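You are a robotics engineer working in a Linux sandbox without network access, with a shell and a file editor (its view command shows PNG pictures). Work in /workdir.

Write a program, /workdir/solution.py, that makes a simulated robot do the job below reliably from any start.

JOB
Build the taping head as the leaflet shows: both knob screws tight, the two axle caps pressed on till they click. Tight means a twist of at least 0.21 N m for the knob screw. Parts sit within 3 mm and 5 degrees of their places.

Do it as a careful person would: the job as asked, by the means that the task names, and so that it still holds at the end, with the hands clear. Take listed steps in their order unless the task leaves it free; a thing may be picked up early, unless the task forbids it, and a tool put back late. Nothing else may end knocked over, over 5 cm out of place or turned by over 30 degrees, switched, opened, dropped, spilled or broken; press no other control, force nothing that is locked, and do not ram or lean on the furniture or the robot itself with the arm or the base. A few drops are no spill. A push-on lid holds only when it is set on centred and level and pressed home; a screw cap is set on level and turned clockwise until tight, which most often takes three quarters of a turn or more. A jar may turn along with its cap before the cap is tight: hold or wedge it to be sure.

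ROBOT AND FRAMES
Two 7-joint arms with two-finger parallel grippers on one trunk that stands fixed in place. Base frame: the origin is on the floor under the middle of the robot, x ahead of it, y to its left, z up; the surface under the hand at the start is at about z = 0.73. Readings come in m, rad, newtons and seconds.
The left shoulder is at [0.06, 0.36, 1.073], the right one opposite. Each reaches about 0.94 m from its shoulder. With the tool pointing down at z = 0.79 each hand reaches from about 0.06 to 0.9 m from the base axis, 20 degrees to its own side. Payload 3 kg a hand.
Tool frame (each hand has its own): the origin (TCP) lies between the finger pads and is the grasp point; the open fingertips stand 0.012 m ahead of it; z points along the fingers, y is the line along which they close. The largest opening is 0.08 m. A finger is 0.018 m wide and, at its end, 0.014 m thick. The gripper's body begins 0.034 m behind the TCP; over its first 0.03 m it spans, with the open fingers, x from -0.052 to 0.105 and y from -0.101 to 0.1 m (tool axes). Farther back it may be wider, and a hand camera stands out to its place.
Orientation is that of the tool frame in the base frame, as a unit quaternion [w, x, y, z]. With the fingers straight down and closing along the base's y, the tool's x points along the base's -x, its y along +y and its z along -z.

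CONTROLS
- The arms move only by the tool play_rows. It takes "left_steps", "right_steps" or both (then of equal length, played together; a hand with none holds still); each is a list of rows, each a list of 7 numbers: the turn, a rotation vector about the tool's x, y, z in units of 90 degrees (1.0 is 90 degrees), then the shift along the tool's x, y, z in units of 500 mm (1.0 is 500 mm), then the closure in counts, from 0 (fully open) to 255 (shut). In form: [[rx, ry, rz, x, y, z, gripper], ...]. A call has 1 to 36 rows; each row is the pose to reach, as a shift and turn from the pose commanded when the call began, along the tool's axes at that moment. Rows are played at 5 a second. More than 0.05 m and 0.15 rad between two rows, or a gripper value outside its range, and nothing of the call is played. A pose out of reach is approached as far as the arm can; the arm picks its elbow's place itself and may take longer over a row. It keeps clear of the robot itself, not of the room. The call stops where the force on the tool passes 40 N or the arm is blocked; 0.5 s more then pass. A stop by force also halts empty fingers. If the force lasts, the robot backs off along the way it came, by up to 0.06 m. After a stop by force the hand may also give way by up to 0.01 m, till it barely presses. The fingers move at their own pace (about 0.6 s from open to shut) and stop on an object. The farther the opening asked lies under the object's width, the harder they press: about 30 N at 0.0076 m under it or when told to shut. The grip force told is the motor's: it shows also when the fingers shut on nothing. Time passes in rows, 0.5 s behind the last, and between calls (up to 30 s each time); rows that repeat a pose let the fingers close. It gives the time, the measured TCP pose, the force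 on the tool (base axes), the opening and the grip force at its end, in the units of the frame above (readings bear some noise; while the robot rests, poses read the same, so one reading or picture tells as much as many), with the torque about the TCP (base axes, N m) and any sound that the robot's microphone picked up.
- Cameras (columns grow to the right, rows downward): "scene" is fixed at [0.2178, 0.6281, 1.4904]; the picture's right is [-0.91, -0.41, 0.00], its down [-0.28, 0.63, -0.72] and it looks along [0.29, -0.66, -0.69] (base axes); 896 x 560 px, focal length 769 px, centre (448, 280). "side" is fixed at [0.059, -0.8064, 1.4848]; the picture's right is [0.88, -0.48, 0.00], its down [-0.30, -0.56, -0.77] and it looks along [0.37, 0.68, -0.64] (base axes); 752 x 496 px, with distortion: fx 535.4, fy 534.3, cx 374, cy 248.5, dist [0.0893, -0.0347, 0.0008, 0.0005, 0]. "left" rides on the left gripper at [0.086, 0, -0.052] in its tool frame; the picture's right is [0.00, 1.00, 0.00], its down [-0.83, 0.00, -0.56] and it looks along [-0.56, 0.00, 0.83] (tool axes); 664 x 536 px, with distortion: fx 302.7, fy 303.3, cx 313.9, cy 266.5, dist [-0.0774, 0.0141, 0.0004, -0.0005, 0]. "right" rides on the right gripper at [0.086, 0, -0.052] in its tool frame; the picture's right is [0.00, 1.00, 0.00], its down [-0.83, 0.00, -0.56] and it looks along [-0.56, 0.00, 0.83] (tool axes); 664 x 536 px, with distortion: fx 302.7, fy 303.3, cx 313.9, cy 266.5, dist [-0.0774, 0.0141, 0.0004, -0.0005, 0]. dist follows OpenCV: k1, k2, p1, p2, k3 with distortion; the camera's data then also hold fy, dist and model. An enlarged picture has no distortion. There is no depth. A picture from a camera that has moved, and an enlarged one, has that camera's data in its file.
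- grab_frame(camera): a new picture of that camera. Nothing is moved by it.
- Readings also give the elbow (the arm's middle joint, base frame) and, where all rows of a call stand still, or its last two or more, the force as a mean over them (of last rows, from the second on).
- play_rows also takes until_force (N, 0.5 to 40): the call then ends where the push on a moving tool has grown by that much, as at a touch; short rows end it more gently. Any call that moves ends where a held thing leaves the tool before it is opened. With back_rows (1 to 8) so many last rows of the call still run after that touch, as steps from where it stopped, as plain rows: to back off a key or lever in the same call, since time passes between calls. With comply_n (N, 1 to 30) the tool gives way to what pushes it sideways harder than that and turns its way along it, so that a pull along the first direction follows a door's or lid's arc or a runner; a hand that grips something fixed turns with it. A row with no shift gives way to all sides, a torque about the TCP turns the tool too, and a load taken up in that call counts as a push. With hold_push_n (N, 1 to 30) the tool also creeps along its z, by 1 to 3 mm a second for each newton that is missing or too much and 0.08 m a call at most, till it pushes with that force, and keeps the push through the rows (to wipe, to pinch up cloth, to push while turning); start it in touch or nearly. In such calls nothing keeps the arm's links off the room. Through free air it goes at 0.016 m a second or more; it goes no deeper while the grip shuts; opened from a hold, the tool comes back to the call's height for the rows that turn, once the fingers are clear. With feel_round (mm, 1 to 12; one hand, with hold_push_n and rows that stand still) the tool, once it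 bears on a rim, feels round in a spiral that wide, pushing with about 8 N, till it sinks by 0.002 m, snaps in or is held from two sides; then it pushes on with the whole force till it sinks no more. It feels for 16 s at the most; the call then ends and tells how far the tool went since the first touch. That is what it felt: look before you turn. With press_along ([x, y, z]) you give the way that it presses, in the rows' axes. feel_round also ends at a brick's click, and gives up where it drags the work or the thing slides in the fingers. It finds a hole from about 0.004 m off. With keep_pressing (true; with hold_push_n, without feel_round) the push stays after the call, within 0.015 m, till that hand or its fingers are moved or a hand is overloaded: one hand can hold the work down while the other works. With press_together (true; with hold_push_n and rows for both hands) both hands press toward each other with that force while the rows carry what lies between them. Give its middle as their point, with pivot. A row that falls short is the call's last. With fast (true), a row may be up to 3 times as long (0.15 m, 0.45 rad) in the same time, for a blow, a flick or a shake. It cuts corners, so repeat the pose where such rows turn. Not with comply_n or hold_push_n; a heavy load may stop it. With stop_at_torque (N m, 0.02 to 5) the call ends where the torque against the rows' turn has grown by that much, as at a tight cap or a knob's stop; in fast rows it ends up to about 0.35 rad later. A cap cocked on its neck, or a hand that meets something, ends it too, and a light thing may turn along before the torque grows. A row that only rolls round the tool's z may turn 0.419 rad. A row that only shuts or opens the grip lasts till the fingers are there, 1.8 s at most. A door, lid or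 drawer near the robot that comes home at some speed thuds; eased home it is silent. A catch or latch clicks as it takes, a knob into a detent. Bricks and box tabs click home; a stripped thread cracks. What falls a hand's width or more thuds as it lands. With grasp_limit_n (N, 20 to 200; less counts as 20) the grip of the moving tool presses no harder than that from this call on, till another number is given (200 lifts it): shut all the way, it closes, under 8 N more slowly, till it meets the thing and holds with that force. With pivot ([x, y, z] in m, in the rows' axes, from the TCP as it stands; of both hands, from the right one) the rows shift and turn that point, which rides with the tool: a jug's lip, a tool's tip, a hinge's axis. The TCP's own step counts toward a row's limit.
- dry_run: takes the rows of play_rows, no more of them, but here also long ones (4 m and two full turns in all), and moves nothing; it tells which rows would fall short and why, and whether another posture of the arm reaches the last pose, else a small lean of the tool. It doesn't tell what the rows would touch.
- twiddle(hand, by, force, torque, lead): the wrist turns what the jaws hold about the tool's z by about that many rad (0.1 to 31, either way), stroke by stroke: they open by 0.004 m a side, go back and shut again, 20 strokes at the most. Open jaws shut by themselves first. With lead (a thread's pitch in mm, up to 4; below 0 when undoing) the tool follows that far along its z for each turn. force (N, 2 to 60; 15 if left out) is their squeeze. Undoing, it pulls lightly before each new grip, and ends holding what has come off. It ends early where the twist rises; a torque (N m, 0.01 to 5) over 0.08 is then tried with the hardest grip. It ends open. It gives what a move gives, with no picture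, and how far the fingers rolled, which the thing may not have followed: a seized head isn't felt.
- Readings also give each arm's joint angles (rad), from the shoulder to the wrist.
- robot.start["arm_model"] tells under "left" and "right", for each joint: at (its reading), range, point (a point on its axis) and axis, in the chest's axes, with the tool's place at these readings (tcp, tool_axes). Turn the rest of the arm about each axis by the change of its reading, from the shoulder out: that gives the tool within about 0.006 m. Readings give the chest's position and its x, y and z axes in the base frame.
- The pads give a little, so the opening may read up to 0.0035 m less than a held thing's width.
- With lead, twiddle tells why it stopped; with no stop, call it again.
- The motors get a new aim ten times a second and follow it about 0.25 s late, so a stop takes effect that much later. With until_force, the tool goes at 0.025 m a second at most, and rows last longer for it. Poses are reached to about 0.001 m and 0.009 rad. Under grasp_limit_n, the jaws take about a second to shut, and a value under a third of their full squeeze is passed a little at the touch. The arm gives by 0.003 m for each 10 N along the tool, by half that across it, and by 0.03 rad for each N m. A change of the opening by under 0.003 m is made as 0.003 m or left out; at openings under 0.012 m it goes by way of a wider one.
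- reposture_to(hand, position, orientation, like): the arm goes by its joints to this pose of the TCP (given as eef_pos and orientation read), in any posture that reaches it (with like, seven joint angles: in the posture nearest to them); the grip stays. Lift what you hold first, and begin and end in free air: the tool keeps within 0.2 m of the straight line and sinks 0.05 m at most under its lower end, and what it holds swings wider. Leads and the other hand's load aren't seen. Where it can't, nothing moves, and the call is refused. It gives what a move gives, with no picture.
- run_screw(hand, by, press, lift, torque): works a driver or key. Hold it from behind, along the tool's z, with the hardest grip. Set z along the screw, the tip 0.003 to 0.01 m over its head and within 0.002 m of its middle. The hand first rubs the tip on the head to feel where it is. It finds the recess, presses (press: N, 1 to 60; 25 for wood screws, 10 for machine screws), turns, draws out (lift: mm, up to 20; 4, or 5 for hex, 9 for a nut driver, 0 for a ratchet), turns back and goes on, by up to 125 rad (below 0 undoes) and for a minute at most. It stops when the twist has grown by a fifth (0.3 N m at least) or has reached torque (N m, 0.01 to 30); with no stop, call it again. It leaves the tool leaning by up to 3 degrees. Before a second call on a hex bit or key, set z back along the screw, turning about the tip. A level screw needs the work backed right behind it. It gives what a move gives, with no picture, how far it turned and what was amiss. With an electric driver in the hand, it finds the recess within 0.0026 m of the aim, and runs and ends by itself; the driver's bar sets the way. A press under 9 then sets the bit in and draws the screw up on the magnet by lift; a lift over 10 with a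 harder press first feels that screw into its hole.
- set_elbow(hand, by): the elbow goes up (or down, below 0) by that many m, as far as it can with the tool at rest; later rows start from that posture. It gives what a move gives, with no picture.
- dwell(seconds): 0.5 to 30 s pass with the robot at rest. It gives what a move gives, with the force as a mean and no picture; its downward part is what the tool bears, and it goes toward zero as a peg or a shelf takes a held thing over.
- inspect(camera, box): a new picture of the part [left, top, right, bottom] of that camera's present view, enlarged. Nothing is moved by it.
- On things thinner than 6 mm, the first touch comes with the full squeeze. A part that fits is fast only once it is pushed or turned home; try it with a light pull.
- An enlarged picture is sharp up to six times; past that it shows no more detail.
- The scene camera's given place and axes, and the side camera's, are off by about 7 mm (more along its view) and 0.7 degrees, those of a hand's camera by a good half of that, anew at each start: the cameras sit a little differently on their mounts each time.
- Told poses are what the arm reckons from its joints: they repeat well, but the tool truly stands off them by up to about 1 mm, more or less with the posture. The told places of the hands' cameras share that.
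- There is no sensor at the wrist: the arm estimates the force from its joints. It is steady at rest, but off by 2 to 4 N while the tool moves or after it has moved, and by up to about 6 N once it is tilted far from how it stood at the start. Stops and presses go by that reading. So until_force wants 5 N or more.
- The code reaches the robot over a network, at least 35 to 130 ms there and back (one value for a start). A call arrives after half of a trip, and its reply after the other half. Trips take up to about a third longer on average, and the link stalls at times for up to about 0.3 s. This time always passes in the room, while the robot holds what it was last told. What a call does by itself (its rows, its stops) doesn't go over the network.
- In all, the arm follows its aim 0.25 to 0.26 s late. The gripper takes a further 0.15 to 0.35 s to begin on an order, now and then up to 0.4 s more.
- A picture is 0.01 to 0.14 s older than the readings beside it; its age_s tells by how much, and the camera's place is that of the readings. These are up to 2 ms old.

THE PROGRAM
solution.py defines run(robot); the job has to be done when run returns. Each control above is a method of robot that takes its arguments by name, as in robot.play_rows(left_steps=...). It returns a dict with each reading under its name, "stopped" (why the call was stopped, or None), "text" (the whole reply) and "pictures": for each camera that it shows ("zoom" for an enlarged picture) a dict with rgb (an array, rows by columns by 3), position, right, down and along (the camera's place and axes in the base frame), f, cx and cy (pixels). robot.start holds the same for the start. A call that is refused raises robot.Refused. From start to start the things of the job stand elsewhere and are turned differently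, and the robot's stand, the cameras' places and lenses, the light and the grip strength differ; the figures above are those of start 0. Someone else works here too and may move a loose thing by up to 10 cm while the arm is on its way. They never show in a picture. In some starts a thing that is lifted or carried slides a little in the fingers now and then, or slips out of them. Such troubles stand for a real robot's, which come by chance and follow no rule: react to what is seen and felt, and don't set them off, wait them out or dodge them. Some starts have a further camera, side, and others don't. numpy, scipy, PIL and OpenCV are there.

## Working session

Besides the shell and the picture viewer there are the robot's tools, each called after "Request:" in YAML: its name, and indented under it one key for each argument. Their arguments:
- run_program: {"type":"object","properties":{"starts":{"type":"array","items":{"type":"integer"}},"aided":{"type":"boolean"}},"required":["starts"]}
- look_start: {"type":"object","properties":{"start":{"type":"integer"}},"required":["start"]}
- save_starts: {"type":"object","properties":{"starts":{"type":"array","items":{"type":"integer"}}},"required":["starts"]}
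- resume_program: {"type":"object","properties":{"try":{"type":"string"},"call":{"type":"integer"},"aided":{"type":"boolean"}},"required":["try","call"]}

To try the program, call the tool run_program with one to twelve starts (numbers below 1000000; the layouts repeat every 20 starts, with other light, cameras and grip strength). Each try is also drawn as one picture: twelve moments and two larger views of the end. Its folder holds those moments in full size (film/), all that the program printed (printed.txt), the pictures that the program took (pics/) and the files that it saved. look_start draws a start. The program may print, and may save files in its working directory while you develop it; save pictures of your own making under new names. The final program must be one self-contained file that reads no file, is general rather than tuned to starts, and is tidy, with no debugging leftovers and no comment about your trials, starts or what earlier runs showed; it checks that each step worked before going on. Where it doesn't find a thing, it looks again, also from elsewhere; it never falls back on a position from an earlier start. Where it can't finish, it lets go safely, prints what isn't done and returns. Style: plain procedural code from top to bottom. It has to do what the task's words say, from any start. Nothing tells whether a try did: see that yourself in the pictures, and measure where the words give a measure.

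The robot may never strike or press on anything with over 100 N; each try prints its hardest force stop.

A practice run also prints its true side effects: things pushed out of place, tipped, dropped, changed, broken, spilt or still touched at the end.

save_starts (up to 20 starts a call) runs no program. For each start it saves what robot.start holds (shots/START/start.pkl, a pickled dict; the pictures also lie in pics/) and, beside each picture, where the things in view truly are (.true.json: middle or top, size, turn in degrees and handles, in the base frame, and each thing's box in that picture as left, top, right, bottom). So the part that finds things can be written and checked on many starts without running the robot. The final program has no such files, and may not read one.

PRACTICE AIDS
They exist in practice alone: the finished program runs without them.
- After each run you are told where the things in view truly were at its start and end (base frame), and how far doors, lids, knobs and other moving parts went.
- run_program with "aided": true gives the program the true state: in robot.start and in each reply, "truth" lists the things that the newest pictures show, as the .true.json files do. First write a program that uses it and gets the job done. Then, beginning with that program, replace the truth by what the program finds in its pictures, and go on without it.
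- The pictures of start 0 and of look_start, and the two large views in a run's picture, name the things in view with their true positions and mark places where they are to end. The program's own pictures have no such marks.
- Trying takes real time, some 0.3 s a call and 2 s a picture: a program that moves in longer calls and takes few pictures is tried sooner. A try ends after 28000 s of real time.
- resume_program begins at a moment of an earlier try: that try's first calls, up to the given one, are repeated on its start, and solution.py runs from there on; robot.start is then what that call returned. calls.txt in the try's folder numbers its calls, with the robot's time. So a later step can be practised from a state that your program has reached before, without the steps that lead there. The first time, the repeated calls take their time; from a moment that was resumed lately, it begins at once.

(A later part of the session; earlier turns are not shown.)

Request:
run_program:
  starts: [49,50,51,52,53,54,55,56,57,58,59,60]
  aided: true

```text
start 49: the program ran to its end; ended at 947 s after 542 calls; force stops 0; side effects: none; picture: runs/018_start49/film.png
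truly, at the start (base frame, m): head frame middle [0.577, -0.087, 0.778], turned -81.0 degrees; spacer sleeve middle [0.601, 0.127, 0.764], turned 52.0 degrees; spacer sleeve middle [0.339, 0.028, 0.764], turned -180.0 degrees; guide roller middle [0.329, 0.173, 0.763], turned -75.0 degrees; guide roller middle [0.461, 0.033, 0.763], turned 83.0 degrees; guide roller middle [0.512, 0.186, 0.763], turned -81.0 degrees; wiper roller middle [0.5, 0.099, 0.763], turned 162.0 degrees; press roller middle [0.381, 0.29, 0.758], turned 44.0 degrees; flanged bush middle [0.403, -0.05, 0.739], turned -73.0 degrees; flanged bush middle [0.384, 0.144, 0.739], turned -104.0 degrees; tape chute middle [0.389, -0.152, 0.763], turned 90.0 degrees; cover plate middle [0.419, -0.411, 0.746], turned -107.0 degrees; knob screw middle [0.602, -0.256, 0.74], turned 107.0 degrees; knob screw middle [0.6, -0.519, 0.74], turned -16.0 degrees; axle cap middle [0.372, -0.23, 0.738], turned -45.0 degrees; axle cap middle [0.648, -0.361, 0.738], turned -118.0 degrees
truly, at the end (base frame, m): head frame middle [0.576, -0.088, 0.778], turned -81.0 degrees; spacer sleeve middle [0.64, -0.177, 0.777], turned 56.0 degrees; spacer sleeve middle [0.512, 0.001, 0.777], turned 173.0 degrees; guide roller middle [0.561, -0.034, 0.776], turned -75.0 degrees; guide roller middle [0.618, -0.069, 0.776], turned 67.0 degrees; guide roller middle [0.603, 0.006, 0.776], turned -103.0 degrees; wiper roller middle [0.554, -0.185, 0.776], turned 152.0 degrees; press roller middle [0.593, -0.129, 0.777], turned -71.0 degrees; flanged bush middle [0.593, -0.129, 0.752], turned -74.0 degrees; flanged bush middle [0.593, -0.129, 0.801], turned 175.0 degrees; tape chute middle [0.532, -0.093, 0.776], turned -81.0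 degrees; cover plate middle [0.576, -0.088, 0.826], turned -80.0 degrees; knob screw middle [0.513, 0.001, 0.821], turned 146.0 degrees; knob screw middle [0.639, -0.177, 0.821], turned 141.0 degrees; axle cap middle [0.554, -0.185, 0.825], turned -44.0 degrees; axle cap middle [0.593, -0.129, 0.825], turned -92.0 degrees

start 50: the program ran to its end; ended at 1100 s after 657 calls; force stops 0; side effects: none; picture: runs/018_start50/film.png
truly, at the start (base frame, m): head frame middle [0.423, -0.146, 0.778], turned -85.0 degrees; spacer sleeve middle [0.378, 0.161, 0.764], turned 172.0 degrees; spacer sleeve middle [0.514, 0.077, 0.764], turned 46.0 degrees; guide roller middle [0.44, 0.031, 0.763], turned 13.0 degrees; guide roller middle [0.577, -0.003, 0.763], turned 96.0 degrees; guide roller middle [0.316, 0.173, 0.763], turned 40.0 degrees; wiper roller middle [0.372, 0.027, 0.763], turned -32.0 degrees; press roller middle [0.47, 0.158, 0.758], turned 115.0 degrees; flanged bush middle [0.279, -0.158, 0.739], turned -159.0 degrees; flanged bush middle [0.312, 0.014, 0.739], turned -56.0 degrees; tape chute middle [0.496, 0.239, 0.763], turned -143.0 degrees; cover plate middle [0.347, -0.42, 0.746], turned -90.0 degrees; knob screw middle [0.551, -0.212, 0.74], turned -158.0 degrees; knob screw middle [0.488, -0.336, 0.74], turned 124.0 degrees; axle cap middle [0.615, -0.441, 0.738], turned -12.0 degrees; axle cap middle [0.603, -0.38, 0.738], turned -36.0 degrees
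truly, at the end (base frame, m): head frame middle [0.422, -0.147, 0.778], turned -85.0 degrees; spacer sleeve middle [0.479, -0.24, 0.777], turned 155.0 degrees; spacer sleeve middle [0.365, -0.054, 0.777], turned 26.0 degrees; guide roller middle [0.465, -0.131, 0.776], turned 30.0 degrees; guide roller middle [0.456, -0.056, 0.776], turned 55.0 degrees; guide roller middle [0.411, -0.091, 0.776], turned -1.0 degrees; wiper roller middle [0.393, -0.242, 0.776], turned -48.0 degrees; press roller middle [0.436, -0.189, 0.777], turned 84.0 degrees; flanged bush middle [0.436, -0.19, 0.752], turned -130.0 degrees; flanged bush middle [0.436, -0.189, 0.801], turned 9.0 degrees; tape chute middle [0.377, -0.149, 0.776], turned -84.0 degrees; cover plate middle [0.422, -0.147, 0.826], turned -85.0 degrees; knob screw middle [0.365, -0.054, 0.821], turned -36.0 degrees; knob screw middle [0.479, -0.24, 0.821], turned 161.0 degrees; axle cap middle [0.436, -0.19, 0.825], turned 30.0 degrees; axle cap middle [0.393, -0.242, 0.825], turned -39.0 degrees

start 51: the program ran to its end; ended at 1115 s after 619 calls; force stops 0; side effects: none; picture: runs/018_start51/film.png
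truly, at the start (base frame, m): head frame middle [0.503, -0.069, 0.778], turned 90.0 degrees; spacer sleeve middle [0.639, 0.373, 0.764], turned -95.0 degrees; spacer sleeve middle [0.674, 0.198, 0.764], turned 110.0 degrees; guide roller middle [0.596, 0.14, 0.763], turned 13.0 degrees; guide roller middle [0.423, 0.263, 0.763], turned -63.0 degrees; guide roller middle [0.697, 0.252, 0.763], turned 146.0 degrees; wiper roller middle [0.654, -0.026, 0.763], turned -62.0 degrees; press roller middle [0.407, 0.318, 0.758], turned 179.0 degrees; flanged bush middle [0.383, -0.019, 0.739], turned 6.0 degrees; flanged bush middle [0.474, 0.093, 0.739], turned -76.0 degrees; tape chute middle [0.378, 0.047, 0.763], turned -40.0 degrees; cover plate middle [0.411, -0.368, 0.746], turned -95.0 degrees; knob screw middle [0.641, -0.146, 0.74], turned -13.0 degrees; knob screw middle [0.414, -0.126, 0.74], turned 5.0 degrees; axle cap middle [0.659, -0.303, 0.738], turned 40.0 degrees; axle cap middle [0.673, -0.439, 0.738], turned -34.0 degrees
truly, at the end (base frame, m): head frame middle [0.502, -0.069, 0.778], turned 90.0 degrees; spacer sleeve middle [0.454, 0.029, 0.777], turned -136.0 degrees; spacer sleeve middle [0.551, -0.167, 0.777], turned 70.0 degrees; guide roller middle [0.461, -0.157, 0.776], turned -21.0 degrees; guide roller middle [0.459, -0.081, 0.776], turned -90.0 degrees; guide roller middle [0.508, -0.125, 0.776], turned 131.0 degrees; wiper roller middle [0.54, 0.023, 0.776], turned -138.0 degrees; press roller middle [0.492, -0.025, 0.777], turned 137.0 degrees; flanged bush middle [0.492, -0.025, 0.752], turned -20.0 degrees; flanged bush middle [0.492, -0.025, 0.801], turned -44.0 degrees; tape chute middle [0.547, -0.07, 0.776], turned 90.0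 degrees; cover plate middle [0.502, -0.069, 0.826], turned 90.0 degrees; knob screw middle [0.454, 0.029, 0.821], turned 165.0 degrees; knob screw middle [0.551, -0.167, 0.821], turned -58.0 degrees; axle cap middle [0.54, 0.023, 0.825], turned 116.0 degrees; axle cap middle [0.492, -0.025, 0.825], turned 15.0 degrees

start 52: the program ran to its end; ended at 1557 s after 906 calls; force stops 0; side effects: none; picture: runs/018_start52/film.png
truly, at the start (base frame, m): head frame middle [0.528, -0.037, 0.778], turned -89.0 degrees; spacer sleeve middle [0.393, 0.146, 0.764], turned 116.0 degrees; spacer sleeve middle [0.502, 0.215, 0.764], turned 82.0 degrees; guide roller middle [0.394, -0.003, 0.763], turned 79.0 degrees; guide roller middle [0.673, -0.055, 0.763], turned -41.0 degrees; guide roller middle [0.459, 0.377, 0.763], turned 107.0 degrees; wiper roller middle [0.426, 0.047, 0.763], turned -89.0 degrees; press roller middle [0.619, 0.251, 0.758], turned 103.0 degrees; flanged bush middle [0.783, 0.254, 0.739], turned -178.0 degrees; flanged bush middle [0.432, 0.214, 0.739], turned -90.0 degrees; tape chute middle [0.553, 0.169, 0.763], turned 2.0 degrees; cover plate middle [0.509, -0.305, 0.746], turned -90.0 degrees; knob screw middle [0.664, -0.171, 0.74], turned -69.0 degrees; knob screw middle [0.654, -0.406, 0.74], turned 39.0 degrees; axle cap middle [0.391, -0.206, 0.738], turned 57.0 degrees; axle cap middle [0.407, -0.16, 0.738], turned 34.0 degrees
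truly, at the end (base frame, m): head frame middle [0.527, -0.037, 0.778], turned -89.0 degrees; spacer sleeve middle [0.476, 0.059, 0.777], turned 105.0 degrees; spacer sleeve middle [0.577, -0.134, 0.777], turned 67.0 degrees; guide roller middle [0.571, -0.025, 0.776], turned 153.0 degrees; guide roller middle [0.519, 0.019, 0.776], turned -1.0 degrees; guide roller middle [0.567, 0.051, 0.776], turned 76.0 degrees; wiper roller middle [0.492, -0.13, 0.776], turned -19.0 degrees; press roller middle [0.538, -0.082, 0.777], turned 81.0 degrees; flanged bush middle [0.538, -0.081, 0.752], turned 160.0 degrees; flanged bush middle [0.538, -0.082, 0.801], turned -54.0 degrees; tape chute middle [0.482, -0.037, 0.776], turned -88.0 degrees; cover plate middle [0.527, -0.038, 0.826], turned -89.0 degrees; knob screw middle [0.477, 0.059, 0.821], turned 158.0 degrees; knob screw middle [0.578, -0.134, 0.821], turned 97.0 degrees; axle cap middle [0.538, -0.081, 0.825], turned 57.0 degrees; axle cap middle [0.491, -0.13, 0.825], turned 43.0 degrees

start 53: the program ran to its end; ended at 975 s after 566 calls; force stops 0; side effects: none; picture: runs/018_start53/film.png
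truly, at the start (base frame, m): head frame middle [0.571, 0.061, 0.778], turned -76.0 degrees; spacer sleeve middle [0.367, 0.326, 0.764], turned -62.0 degrees; spacer sleeve middle [0.608, 0.432, 0.764], turned 16.0 degrees; guide roller middle [0.348, 0.003, 0.763], turned -87.0 degrees; guide roller middle [0.405, 0.394, 0.763], turned -152.0 degrees; guide roller middle [0.449, 0.22, 0.763], turned -150.0 degrees; wiper roller middle [0.527, 0.262, 0.763], turned 136.0 degrees; press roller middle [0.429, 0.132, 0.758], turned 148.0 degrees; flanged bush middle [0.36, 0.064, 0.739], turned 159.0 degrees; flanged bush middle [0.376, 0.236, 0.739], turned -113.0 degrees; tape chute middle [0.442, 0.325, 0.763], turned 125.0 degrees; cover plate middle [0.411, -0.251, 0.746], turned 97.0 degrees; knob screw middle [0.609, -0.279, 0.74], turned -142.0 degrees; knob screw middle [0.524, -0.13, 0.74], turned 75.0 degrees; axle cap middle [0.605, -0.199, 0.738], turned -158.0 degrees; axle cap middle [0.599, -0.148, 0.738], turned -91.0 degrees
truly, at the end (base frame, m): head frame middle [0.571, 0.061, 0.778], turned -76.0 degrees; spacer sleeve middle [0.641, -0.023, 0.777], turned -162.0 degrees; spacer sleeve middle [0.501, 0.145, 0.777], turned -15.0 degrees; guide roller middle [0.59, 0.157, 0.776], turned -107.0 degrees; guide roller middle [0.552, 0.114, 0.776], turned 169.0 degrees; guide roller middle [0.611, 0.083, 0.776], turned -164.0 degrees; wiper roller middle [0.556, -0.037, 0.776], turned 102.0 degrees; press roller middle [0.591, 0.02, 0.777], turned -121.0 degrees; flanged bush middle [0.591, 0.02, 0.752], turned -158.0 degrees; flanged bush middle [0.591, 0.021, 0.801], turned -65.0 degrees; tape chute middle [0.527, 0.053, 0.776], turned -76.0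 degrees; cover plate middle [0.571, 0.06, 0.826], turned -76.0 degrees; knob screw middle [0.641, -0.022, 0.821], turned -39.0 degrees; knob screw middle [0.501, 0.145, 0.821], turned -42.0 degrees; axle cap middle [0.591, 0.021, 0.825], turned -129.0 degrees; axle cap middle [0.556, -0.037, 0.825], turned -76.0 degrees

start 54: the program ran to its end; ended at 1014 s after 570 calls; force stops 0; side effects: none; picture: runs/018_start54/film.png
truly, at the start (base frame, m): head frame middle [0.549, -0.153, 0.778], turned -91.0 degrees; spacer sleeve middle [0.406, 0.277, 0.764], turned -140.0 degrees; spacer sleeve middle [0.513, 0.231, 0.764], turned 170.0 degrees; guide roller middle [0.451, 0.114, 0.763], turned 47.0 degrees; guide roller middle [0.386, -0.075, 0.763], turned -30.0 degrees; guide roller middle [0.584, 0.0, 0.763], turned -22.0 degrees; wiper roller middle [0.397, 0.174, 0.763], turned 29.0 degrees; press roller middle [0.585, 0.231, 0.758], turned -102.0 degrees; flanged bush middle [0.438, -0.125, 0.739], turned 61.0 degrees; flanged bush middle [0.492, 0.173, 0.739], turned -86.0 degrees; tape chute middle [0.589, 0.064, 0.763], turned 32.0 degrees; cover plate middle [0.461, -0.437, 0.746], turned 94.0 degrees; knob screw middle [0.398, -0.216, 0.74], turned 86.0 degrees; knob screw middle [0.652, -0.574, 0.74], turned -43.0 degrees; axle cap middle [0.435, -0.274, 0.738], turned 22.0 degrees; axle cap middle [0.643, -0.186, 0.738], turned -52.0 degrees
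truly, at the end (base frame, m): head frame middle [0.549, -0.153, 0.778], turned -90.0 degrees; spacer sleeve middle [0.596, -0.252, 0.777], turned -173.0 degrees; spacer sleeve middle [0.502, -0.055, 0.777], turned 145.0 degrees; guide roller middle [0.591, -0.065, 0.776], turned 39.0 degrees; guide roller middle [0.593, -0.141, 0.776], turned -11.0 degrees; guide roller middle [0.543, -0.097, 0.776], turned 12.0 degrees; wiper roller middle [0.51, -0.245, 0.776], turned -10.0 degrees; press roller middle [0.558, -0.198, 0.777], turned 134.0 degrees; flanged bush middle [0.558, -0.197, 0.752], turned 4.0 degrees; flanged bush middle [0.558, -0.197, 0.801], turned -20.0 degrees; tape chute middle [0.504, -0.151, 0.776], turned -91.0 degrees; cover plate middle [0.549, -0.153, 0.826], turned -91.0 degrees; knob screw middle [0.596, -0.251, 0.821], turned 98.0 degrees; knob screw middle [0.501, -0.055, 0.821], turned -23.0 degrees; axle cap middle [0.558, -0.197, 0.825], turned 28.0 degrees; axle cap middle [0.51, -0.245, 0.825], turned 17.0 degrees

start 55: the program ran to its end; ended at 1109 s after 610 calls; force stops 1, the hardest at 40 N; side effects: none; picture: runs/018_start55/film.png
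truly, at the start (base frame, m): head frame middle [0.391, 0.03, 0.778], turned -178.0 degrees; spacer sleeve middle [0.295, 0.175, 0.764], turned 88.0 degrees; spacer sleeve middle [0.499, 0.219, 0.764], turned 91.0 degrees; guide roller middle [0.259, -0.131, 0.763], turned -91.0 degrees; guide roller middle [0.248, 0.268, 0.763], turned -49.0 degrees; guide roller middle [0.402, 0.195, 0.763], turned 103.0 degrees; wiper roller middle [0.53, 0.317, 0.763], turned 53.0 degrees; press roller middle [0.361, 0.421, 0.758], turned 136.0 degrees; flanged bush middle [0.429, -0.111, 0.739], turned 132.0 degrees; flanged bush middle [0.353, 0.147, 0.739], turned -69.0 degrees; tape chute middle [0.655, 0.266, 0.763], turned 81.0 degrees; cover plate middle [0.317, -0.286, 0.746], turned -93.0 degrees; knob screw middle [0.575, -0.31, 0.74], turned 64.0 degrees; knob screw middle [0.554, -0.268, 0.74], turned -17.0 degrees; axle cap middle [0.452, -0.16, 0.738], turned -174.0 degrees; axle cap middle [0.306, -0.134, 0.738], turned 113.0 degrees
truly, at the end (base frame, m): head frame middle [0.388, 0.03, 0.778], turned -178.0 degrees; spacer sleeve middle [0.292, -0.021, 0.777], turned 71.0 degrees; spacer sleeve middle [0.485, 0.081, 0.777], turned 79.0 degrees; guide roller middle [0.402, -0.014, 0.776], turned -66.0 degrees; guide roller middle [0.444, 0.037, 0.776], turned -75.0 degrees; guide roller middle [0.477, -0.01, 0.776], turned 85.0 degrees; wiper roller middle [0.295, 0.065, 0.776], turned 16.0 degrees; press roller middle [0.345, 0.018, 0.777], turned 67.0 degrees; flanged bush middle [0.345, 0.018, 0.752], turned 74.0 degrees; flanged bush middle [0.345, 0.019, 0.801], turned -79.0 degrees; tape chute middle [0.389, 0.074, 0.776], turned -178.0 degrees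; cover plate middle [0.388, 0.03, 0.826], turned -178.0 degrees; knob screw middle [0.292, -0.021, 0.821], turned 171.0 degrees; knob screw middle [0.485, 0.081, 0.821], turned 145.0 degrees; axle cap middle [0.345, 0.019, 0.825], turned 173.0 degrees; axle cap middle [0.295, 0.065, 0.825], turned 124.0 degrees

start 56: the program ran to its end; ended at 1196 s after 671 calls; force stops 0; side effects: none; picture: runs/018_start56/film.png
truly, at the start (base frame, m): head frame middle [0.545, -0.09, 0.778], turned -79.0 degrees; spacer sleeve middle [0.336, -0.141, 0.764], turned 8.0 degrees; spacer sleeve middle [0.569, 0.163, 0.764], turned 103.0 degrees; guide roller middle [0.35, -0.027, 0.763], turned -100.0 degrees; guide roller middle [0.408, 0.058, 0.763], turned 149.0 degrees; guide roller middle [0.422, 0.196, 0.763], turned 118.0 degrees; wiper roller middle [0.565, 0.263, 0.763], turned -52.0 degrees; press roller middle [0.489, 0.185, 0.758], turned 179.0 degrees; flanged bush middle [0.411, -0.009, 0.739], turned 144.0 degrees; flanged bush middle [0.461, 0.12, 0.739], turned -106.0 degrees; tape chute middle [0.483, 0.33, 0.763], turned -111.0 degrees; cover plate middle [0.42, -0.467, 0.746], turned 89.0 degrees; knob screw middle [0.402, -0.104, 0.74], turned -124.0 degrees; knob screw middle [0.682, -0.385, 0.74], turned -22.0 degrees; axle cap middle [0.361, -0.278, 0.738], turned 96.0 degrees; axle cap middle [0.411, -0.179, 0.738], turned -33.0 degrees
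truly, at the end (base frame, m): head frame middle [0.544, -0.091, 0.778], turned -79.0 degrees; spacer sleeve middle [0.478, -0.004, 0.777], turned 28.0 degrees; spacer sleeve middle [0.611, -0.177, 0.777], turned 14.0 degrees; guide roller middle [0.528, -0.037, 0.776], turned -96.0 degrees; guide roller middle [0.585, -0.07, 0.776], turned 146.0 degrees; guide roller middle [0.568, 0.004, 0.776], turned 112.0 degrees; wiper roller middle [0.526, -0.188, 0.776], turned -97.0 degrees; press roller middle [0.563, -0.131, 0.777], turned 158.0 degrees; flanged bush middle [0.563, -0.132, 0.752], turned 58.0 degrees; flanged bush middle [0.563, -0.131, 0.801], turned -67.0 degrees; tape chute middle [0.5, -0.097, 0.776], turned -79.0 degrees; cover plate middle [0.544, -0.091, 0.826], turned -79.0 degrees; knob screw middle [0.478, -0.004, 0.821], turned -69.0 degrees; knob screw middle [0.611, -0.177, 0.821], turned 96.0 degrees; axle cap middle [0.525, -0.188, 0.825], turned 116.0 degrees; axle cap middle [0.563, -0.132, 0.825], turned 5.0 degrees

start 57: the program ran to its end; ended at 1012 s after 556 calls; force stops 0; side effects: none; picture: runs/018_start57/film.png
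truly, at the start (base frame, m): head frame middle [0.41, -0.109, 0.778], turned -85.0 degrees; spacer sleeve middle [0.544, -0.155, 0.764], turned 12.0 degrees; spacer sleeve middle [0.504, 0.151, 0.764], turned 2.0 degrees; guide roller middle [0.247, -0.037, 0.763], turned -151.0 degrees; guide roller middle [0.32, 0.32, 0.763], turned -142.0 degrees; guide roller middle [0.263, 0.061, 0.763], turned -73.0 degrees; wiper roller middle [0.549, 0.095, 0.763], turned 50.0 degrees; press roller middle [0.463, 0.224, 0.758], turned -26.0 degrees; flanged bush middle [0.453, 0.099, 0.739], turned -143.0 degrees; flanged bush middle [0.378, 0.166, 0.739], turned -109.0 degrees; tape chute middle [0.253, -0.197, 0.763], turned -127.0 degrees; cover plate middle [0.324, -0.45, 0.746], turned 112.0 degrees; knob screw middle [0.544, -0.435, 0.74], turned 155.0 degrees; knob screw middle [0.452, -0.257, 0.74], turned 163.0 degrees; axle cap middle [0.252, -0.123, 0.738], turned 87.0 degrees; axle cap middle [0.533, -0.085, 0.738], turned 65.0 degrees
truly, at the end (base frame, m): head frame middle [0.41, -0.11, 0.778], turned -86.0 degrees; spacer sleeve middle [0.465, -0.204, 0.777], turned -70.0 degrees; spacer sleeve middle [0.354, -0.016, 0.777], turned -28.0 degrees; guide roller middle [0.453, -0.094, 0.776], turned 145.0 degrees; guide roller middle [0.399, -0.055, 0.776], turned 179.0 degrees; guide roller middle [0.444, -0.019, 0.776], turned -98.0 degrees; wiper roller middle [0.379, -0.204, 0.776], turned 121.0 degrees; press roller middle [0.423, -0.154, 0.777], turned -30.0 degrees; flanged bush middle [0.423, -0.154, 0.752], turned -107.0 degrees; flanged bush middle [0.423, -0.154, 0.801], turned -145.0 degrees; tape chute middle [0.365, -0.111, 0.776], turned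 -86.0 degrees; cover plate middle [0.41, -0.111, 0.826], turned -86.0 degrees; knob screw middle [0.354, -0.016, 0.821], turned -4.0 degrees; knob screw middle [0.465, -0.204, 0.821], turned -7.0 degrees; axle cap middle [0.423, -0.153, 0.825], turned 20.0 degrees; axle cap middle [0.379, -0.205, 0.825], turned -20.0 degrees

start 58: the program ran to its end; ended at 946 s after 535 calls; force stops 1, the hardest at 40 N; side effects: none; picture: runs/018_start58/film.png
truly, at the start (base frame, m): head frame middle [0.521, 0.011, 0.778], turned 179.0 degrees; spacer sleeve middle [0.655, 0.215, 0.764], turned -77.0 degrees; spacer sleeve middle [0.497, 0.221, 0.764], turned 78.0 degrees; guide roller middle [0.518, 0.394, 0.763], turned -115.0 degrees; guide roller middle [0.488, 0.142, 0.763], turned 0.0 degrees; guide roller middle [0.341, 0.187, 0.763], turned 168.0 degrees; wiper roller middle [0.618, 0.354, 0.763], turned -123.0 degrees; press roller middle [0.44, 0.506, 0.758], turned -63.0 degrees; flanged bush middle [0.403, 0.238, 0.739], turned -68.0 degrees; flanged bush middle [0.498, 0.313, 0.739], turned -89.0 degrees; tape chute middle [0.554, 0.304, 0.763], turned 116.0 degrees; cover plate middle [0.404, -0.249, 0.746], turned -89.0 degrees; knob screw middle [0.675, -0.196, 0.74], turned 38.0 degrees; knob screw middle [0.512, -0.129, 0.74], turned 158.0 degrees; axle cap middle [0.344, -0.084, 0.738], turned 22.0 degrees; axle cap middle [0.722, -0.136, 0.738], turned -95.0 degrees
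truly, at the end (base frame, m): head frame middle [0.521, 0.01, 0.778], turned 179.0 degrees; spacer sleeve middle [0.423, -0.036, 0.777], turned -157.0 degrees; spacer sleeve middle [0.619, 0.057, 0.777], turned 65.0 degrees; guide roller middle [0.532, -0.034, 0.776], turned -151.0 degrees; guide roller middle [0.608, -0.033, 0.776], turned -13.0 degrees; guide roller middle [0.577, 0.015, 0.776], turned 163.0 degrees; wiper roller middle [0.43, 0.049, 0.776], turned -163.0 degrees; press roller middle [0.476, 0.001, 0.777], turned -124.0 degrees; flanged bush middle [0.477, 0.001, 0.752], turned -153.0 degrees; flanged bush middle [0.477, 0.001, 0.801], turned -18.0 degrees; tape chute middle [0.523, 0.055, 0.776], turned 179.0 degrees; cover plate middle [0.521, 0.01, 0.826], turned 179.0 degrees; knob screw middle [0.619, 0.057, 0.821], turned 159.0 degrees; knob screw middle [0.422, -0.037, 0.821], turned -13.0 degrees; axle cap middle [0.477, 0.001, 0.825], turned 20.0 degrees; axle cap middle [0.429, 0.049, 0.825], turned -104.0 degrees

start 59: the program ran to its end; ended at 1066 s after 591 calls; force stops 0; side effects: none; picture: runs/018_start59/film.png
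truly, at the start (base frame, m): head frame middle [0.457, -0.054, 0.778], turned -90.0 degrees; spacer sleeve middle [0.452, 0.277, 0.764], turned -85.0 degrees; spacer sleeve middle [0.304, 0.318, 0.764], turned 37.0 degrees; guide roller middle [0.362, 0.102, 0.763], turned -158.0 degrees; guide roller middle [0.485, 0.214, 0.763], turned 87.0 degrees; guide roller middle [0.513, 0.114, 0.763], turned 48.0 degrees; wiper roller middle [0.599, 0.248, 0.763], turned 113.0 degrees; press roller middle [0.525, 0.323, 0.758], turned -132.0 degrees; flanged bush middle [0.603, -0.022, 0.739], turned 28.0 degrees; flanged bush middle [0.379, 0.252, 0.739], turned -86.0 degrees; tape chute middle [0.685, 0.151, 0.763], turned 129.0 degrees; cover plate middle [0.352, -0.35, 0.746], turned -99.0 degrees; knob screw middle [0.563, -0.24, 0.74], turned 134.0 degrees; knob screw middle [0.485, -0.413, 0.74], turned -177.0 degrees; axle cap middle [0.586, -0.133, 0.738], turned 157.0 degrees; axle cap middle [0.334, -0.16, 0.738], turned 70.0 degrees
truly, at the end (base frame, m): head frame middle [0.455, -0.055, 0.778], turned -90.0 degrees; spacer sleeve middle [0.503, -0.153, 0.777], turned -124.0 degrees; spacer sleeve middle [0.407, 0.043, 0.777], turned 8.0 degrees; guide roller middle [0.499, -0.043, 0.776], turned -166.0 degrees; guide roller middle [0.497, 0.033, 0.776], turned 68.0 degrees; guide roller middle [0.449, 0.001, 0.776], turned 34.0 degrees; wiper roller middle [0.417, -0.147, 0.776], turned 70.0 degrees; press roller middle [0.465, -0.099, 0.777], turned -135.0 degrees; flanged bush middle [0.465, -0.099, 0.752], turned -55.0 degrees; flanged bush middle [0.465, -0.099, 0.801], turned -145.0 degrees; tape chute middle [0.411, -0.053, 0.776], turned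 -90.0 degrees; cover plate middle [0.455, -0.055, 0.826], turned -90.0 degrees; knob screw middle [0.407, 0.043, 0.821], turned 59.0 degrees; knob screw middle [0.503, -0.153, 0.821], turned -57.0 degrees; axle cap middle [0.465, -0.099, 0.825], turned 96.0 degrees; axle cap middle [0.417, -0.147, 0.825], turned -28.0 degrees

start 60: the program ran to its end; ended at 1041 s after 573 calls; force stops 1, the hardest at 40 N; side effects: none; picture: runs/018_start60/film.png
truly, at the start (base frame, m): head frame middle [0.445, -0.009, 0.778], turned -85.0 degrees; spacer sleeve middle [0.491, 0.192, 0.764], turned -99.0 degrees; spacer sleeve middle [0.689, 0.316, 0.764], turned 137.0 degrees; guide roller middle [0.421, 0.236, 0.763], turned 148.0 degrees; guide roller middle [0.336, -0.032, 0.763], turned -83.0 degrees; guide roller middle [0.335, 0.174, 0.763], turned 112.0 degrees; wiper roller middle [0.649, 0.198, 0.763], turned -75.0 degrees; press roller middle [0.58, 0.057, 0.758], turned -97.0 degrees; flanged bush middle [0.321, -0.161, 0.739], turned 178.0 degrees; flanged bush middle [0.415, 0.152, 0.739], turned -76.0 degrees; tape chute middle [0.466, 0.263, 0.763], turned -85.0 degrees; cover plate middle [0.455, -0.455, 0.746], turned -92.0 degrees; knob screw middle [0.648, -0.327, 0.74], turned -102.0 degrees; knob screw middle [0.575, -0.257, 0.74], turned 71.0 degrees; axle cap middle [0.512, -0.185, 0.738], turned 26.0 degrees; axle cap middle [0.583, -0.485, 0.738], turned -34.0 degrees
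truly, at the end (base frame, m): head frame middle [0.444, -0.009, 0.778], turned -84.0 degrees; spacer sleeve middle [0.387, 0.084, 0.777], turned -118.0 degrees; spacer sleeve middle [0.501, -0.102, 0.777], turned 93.0 degrees; guide roller middle [0.478, 0.082, 0.776], turned 73.0 degrees; guide roller middle [0.433, 0.046, 0.776], turned -149.0 degrees; guide roller middle [0.487, 0.007, 0.776], turned 105.0 degrees; wiper roller middle [0.415, -0.105, 0.776], turned -114.0 degrees; press roller middle [0.458, -0.052, 0.777], turned -40.0 degrees; flanged bush middle [0.458, -0.052, 0.752], turned -163.0 degrees; flanged bush middle [0.458, -0.052, 0.801], turned -96.0 degrees; tape chute middle [0.4, -0.011, 0.776], turned -85.0 degrees; cover plate middle [0.444, -0.009, 0.826], turned -84.0 degrees; knob screw middle [0.387, 0.084, 0.821], turned -60.0 degrees; knob screw middle [0.502, -0.102, 0.821], turned 153.0 degrees; axle cap middle [0.415, -0.104, 0.825], turned 31.0 degrees; axle cap middle [0.458, -0.052, 0.825], turned -22.0 degrees
```

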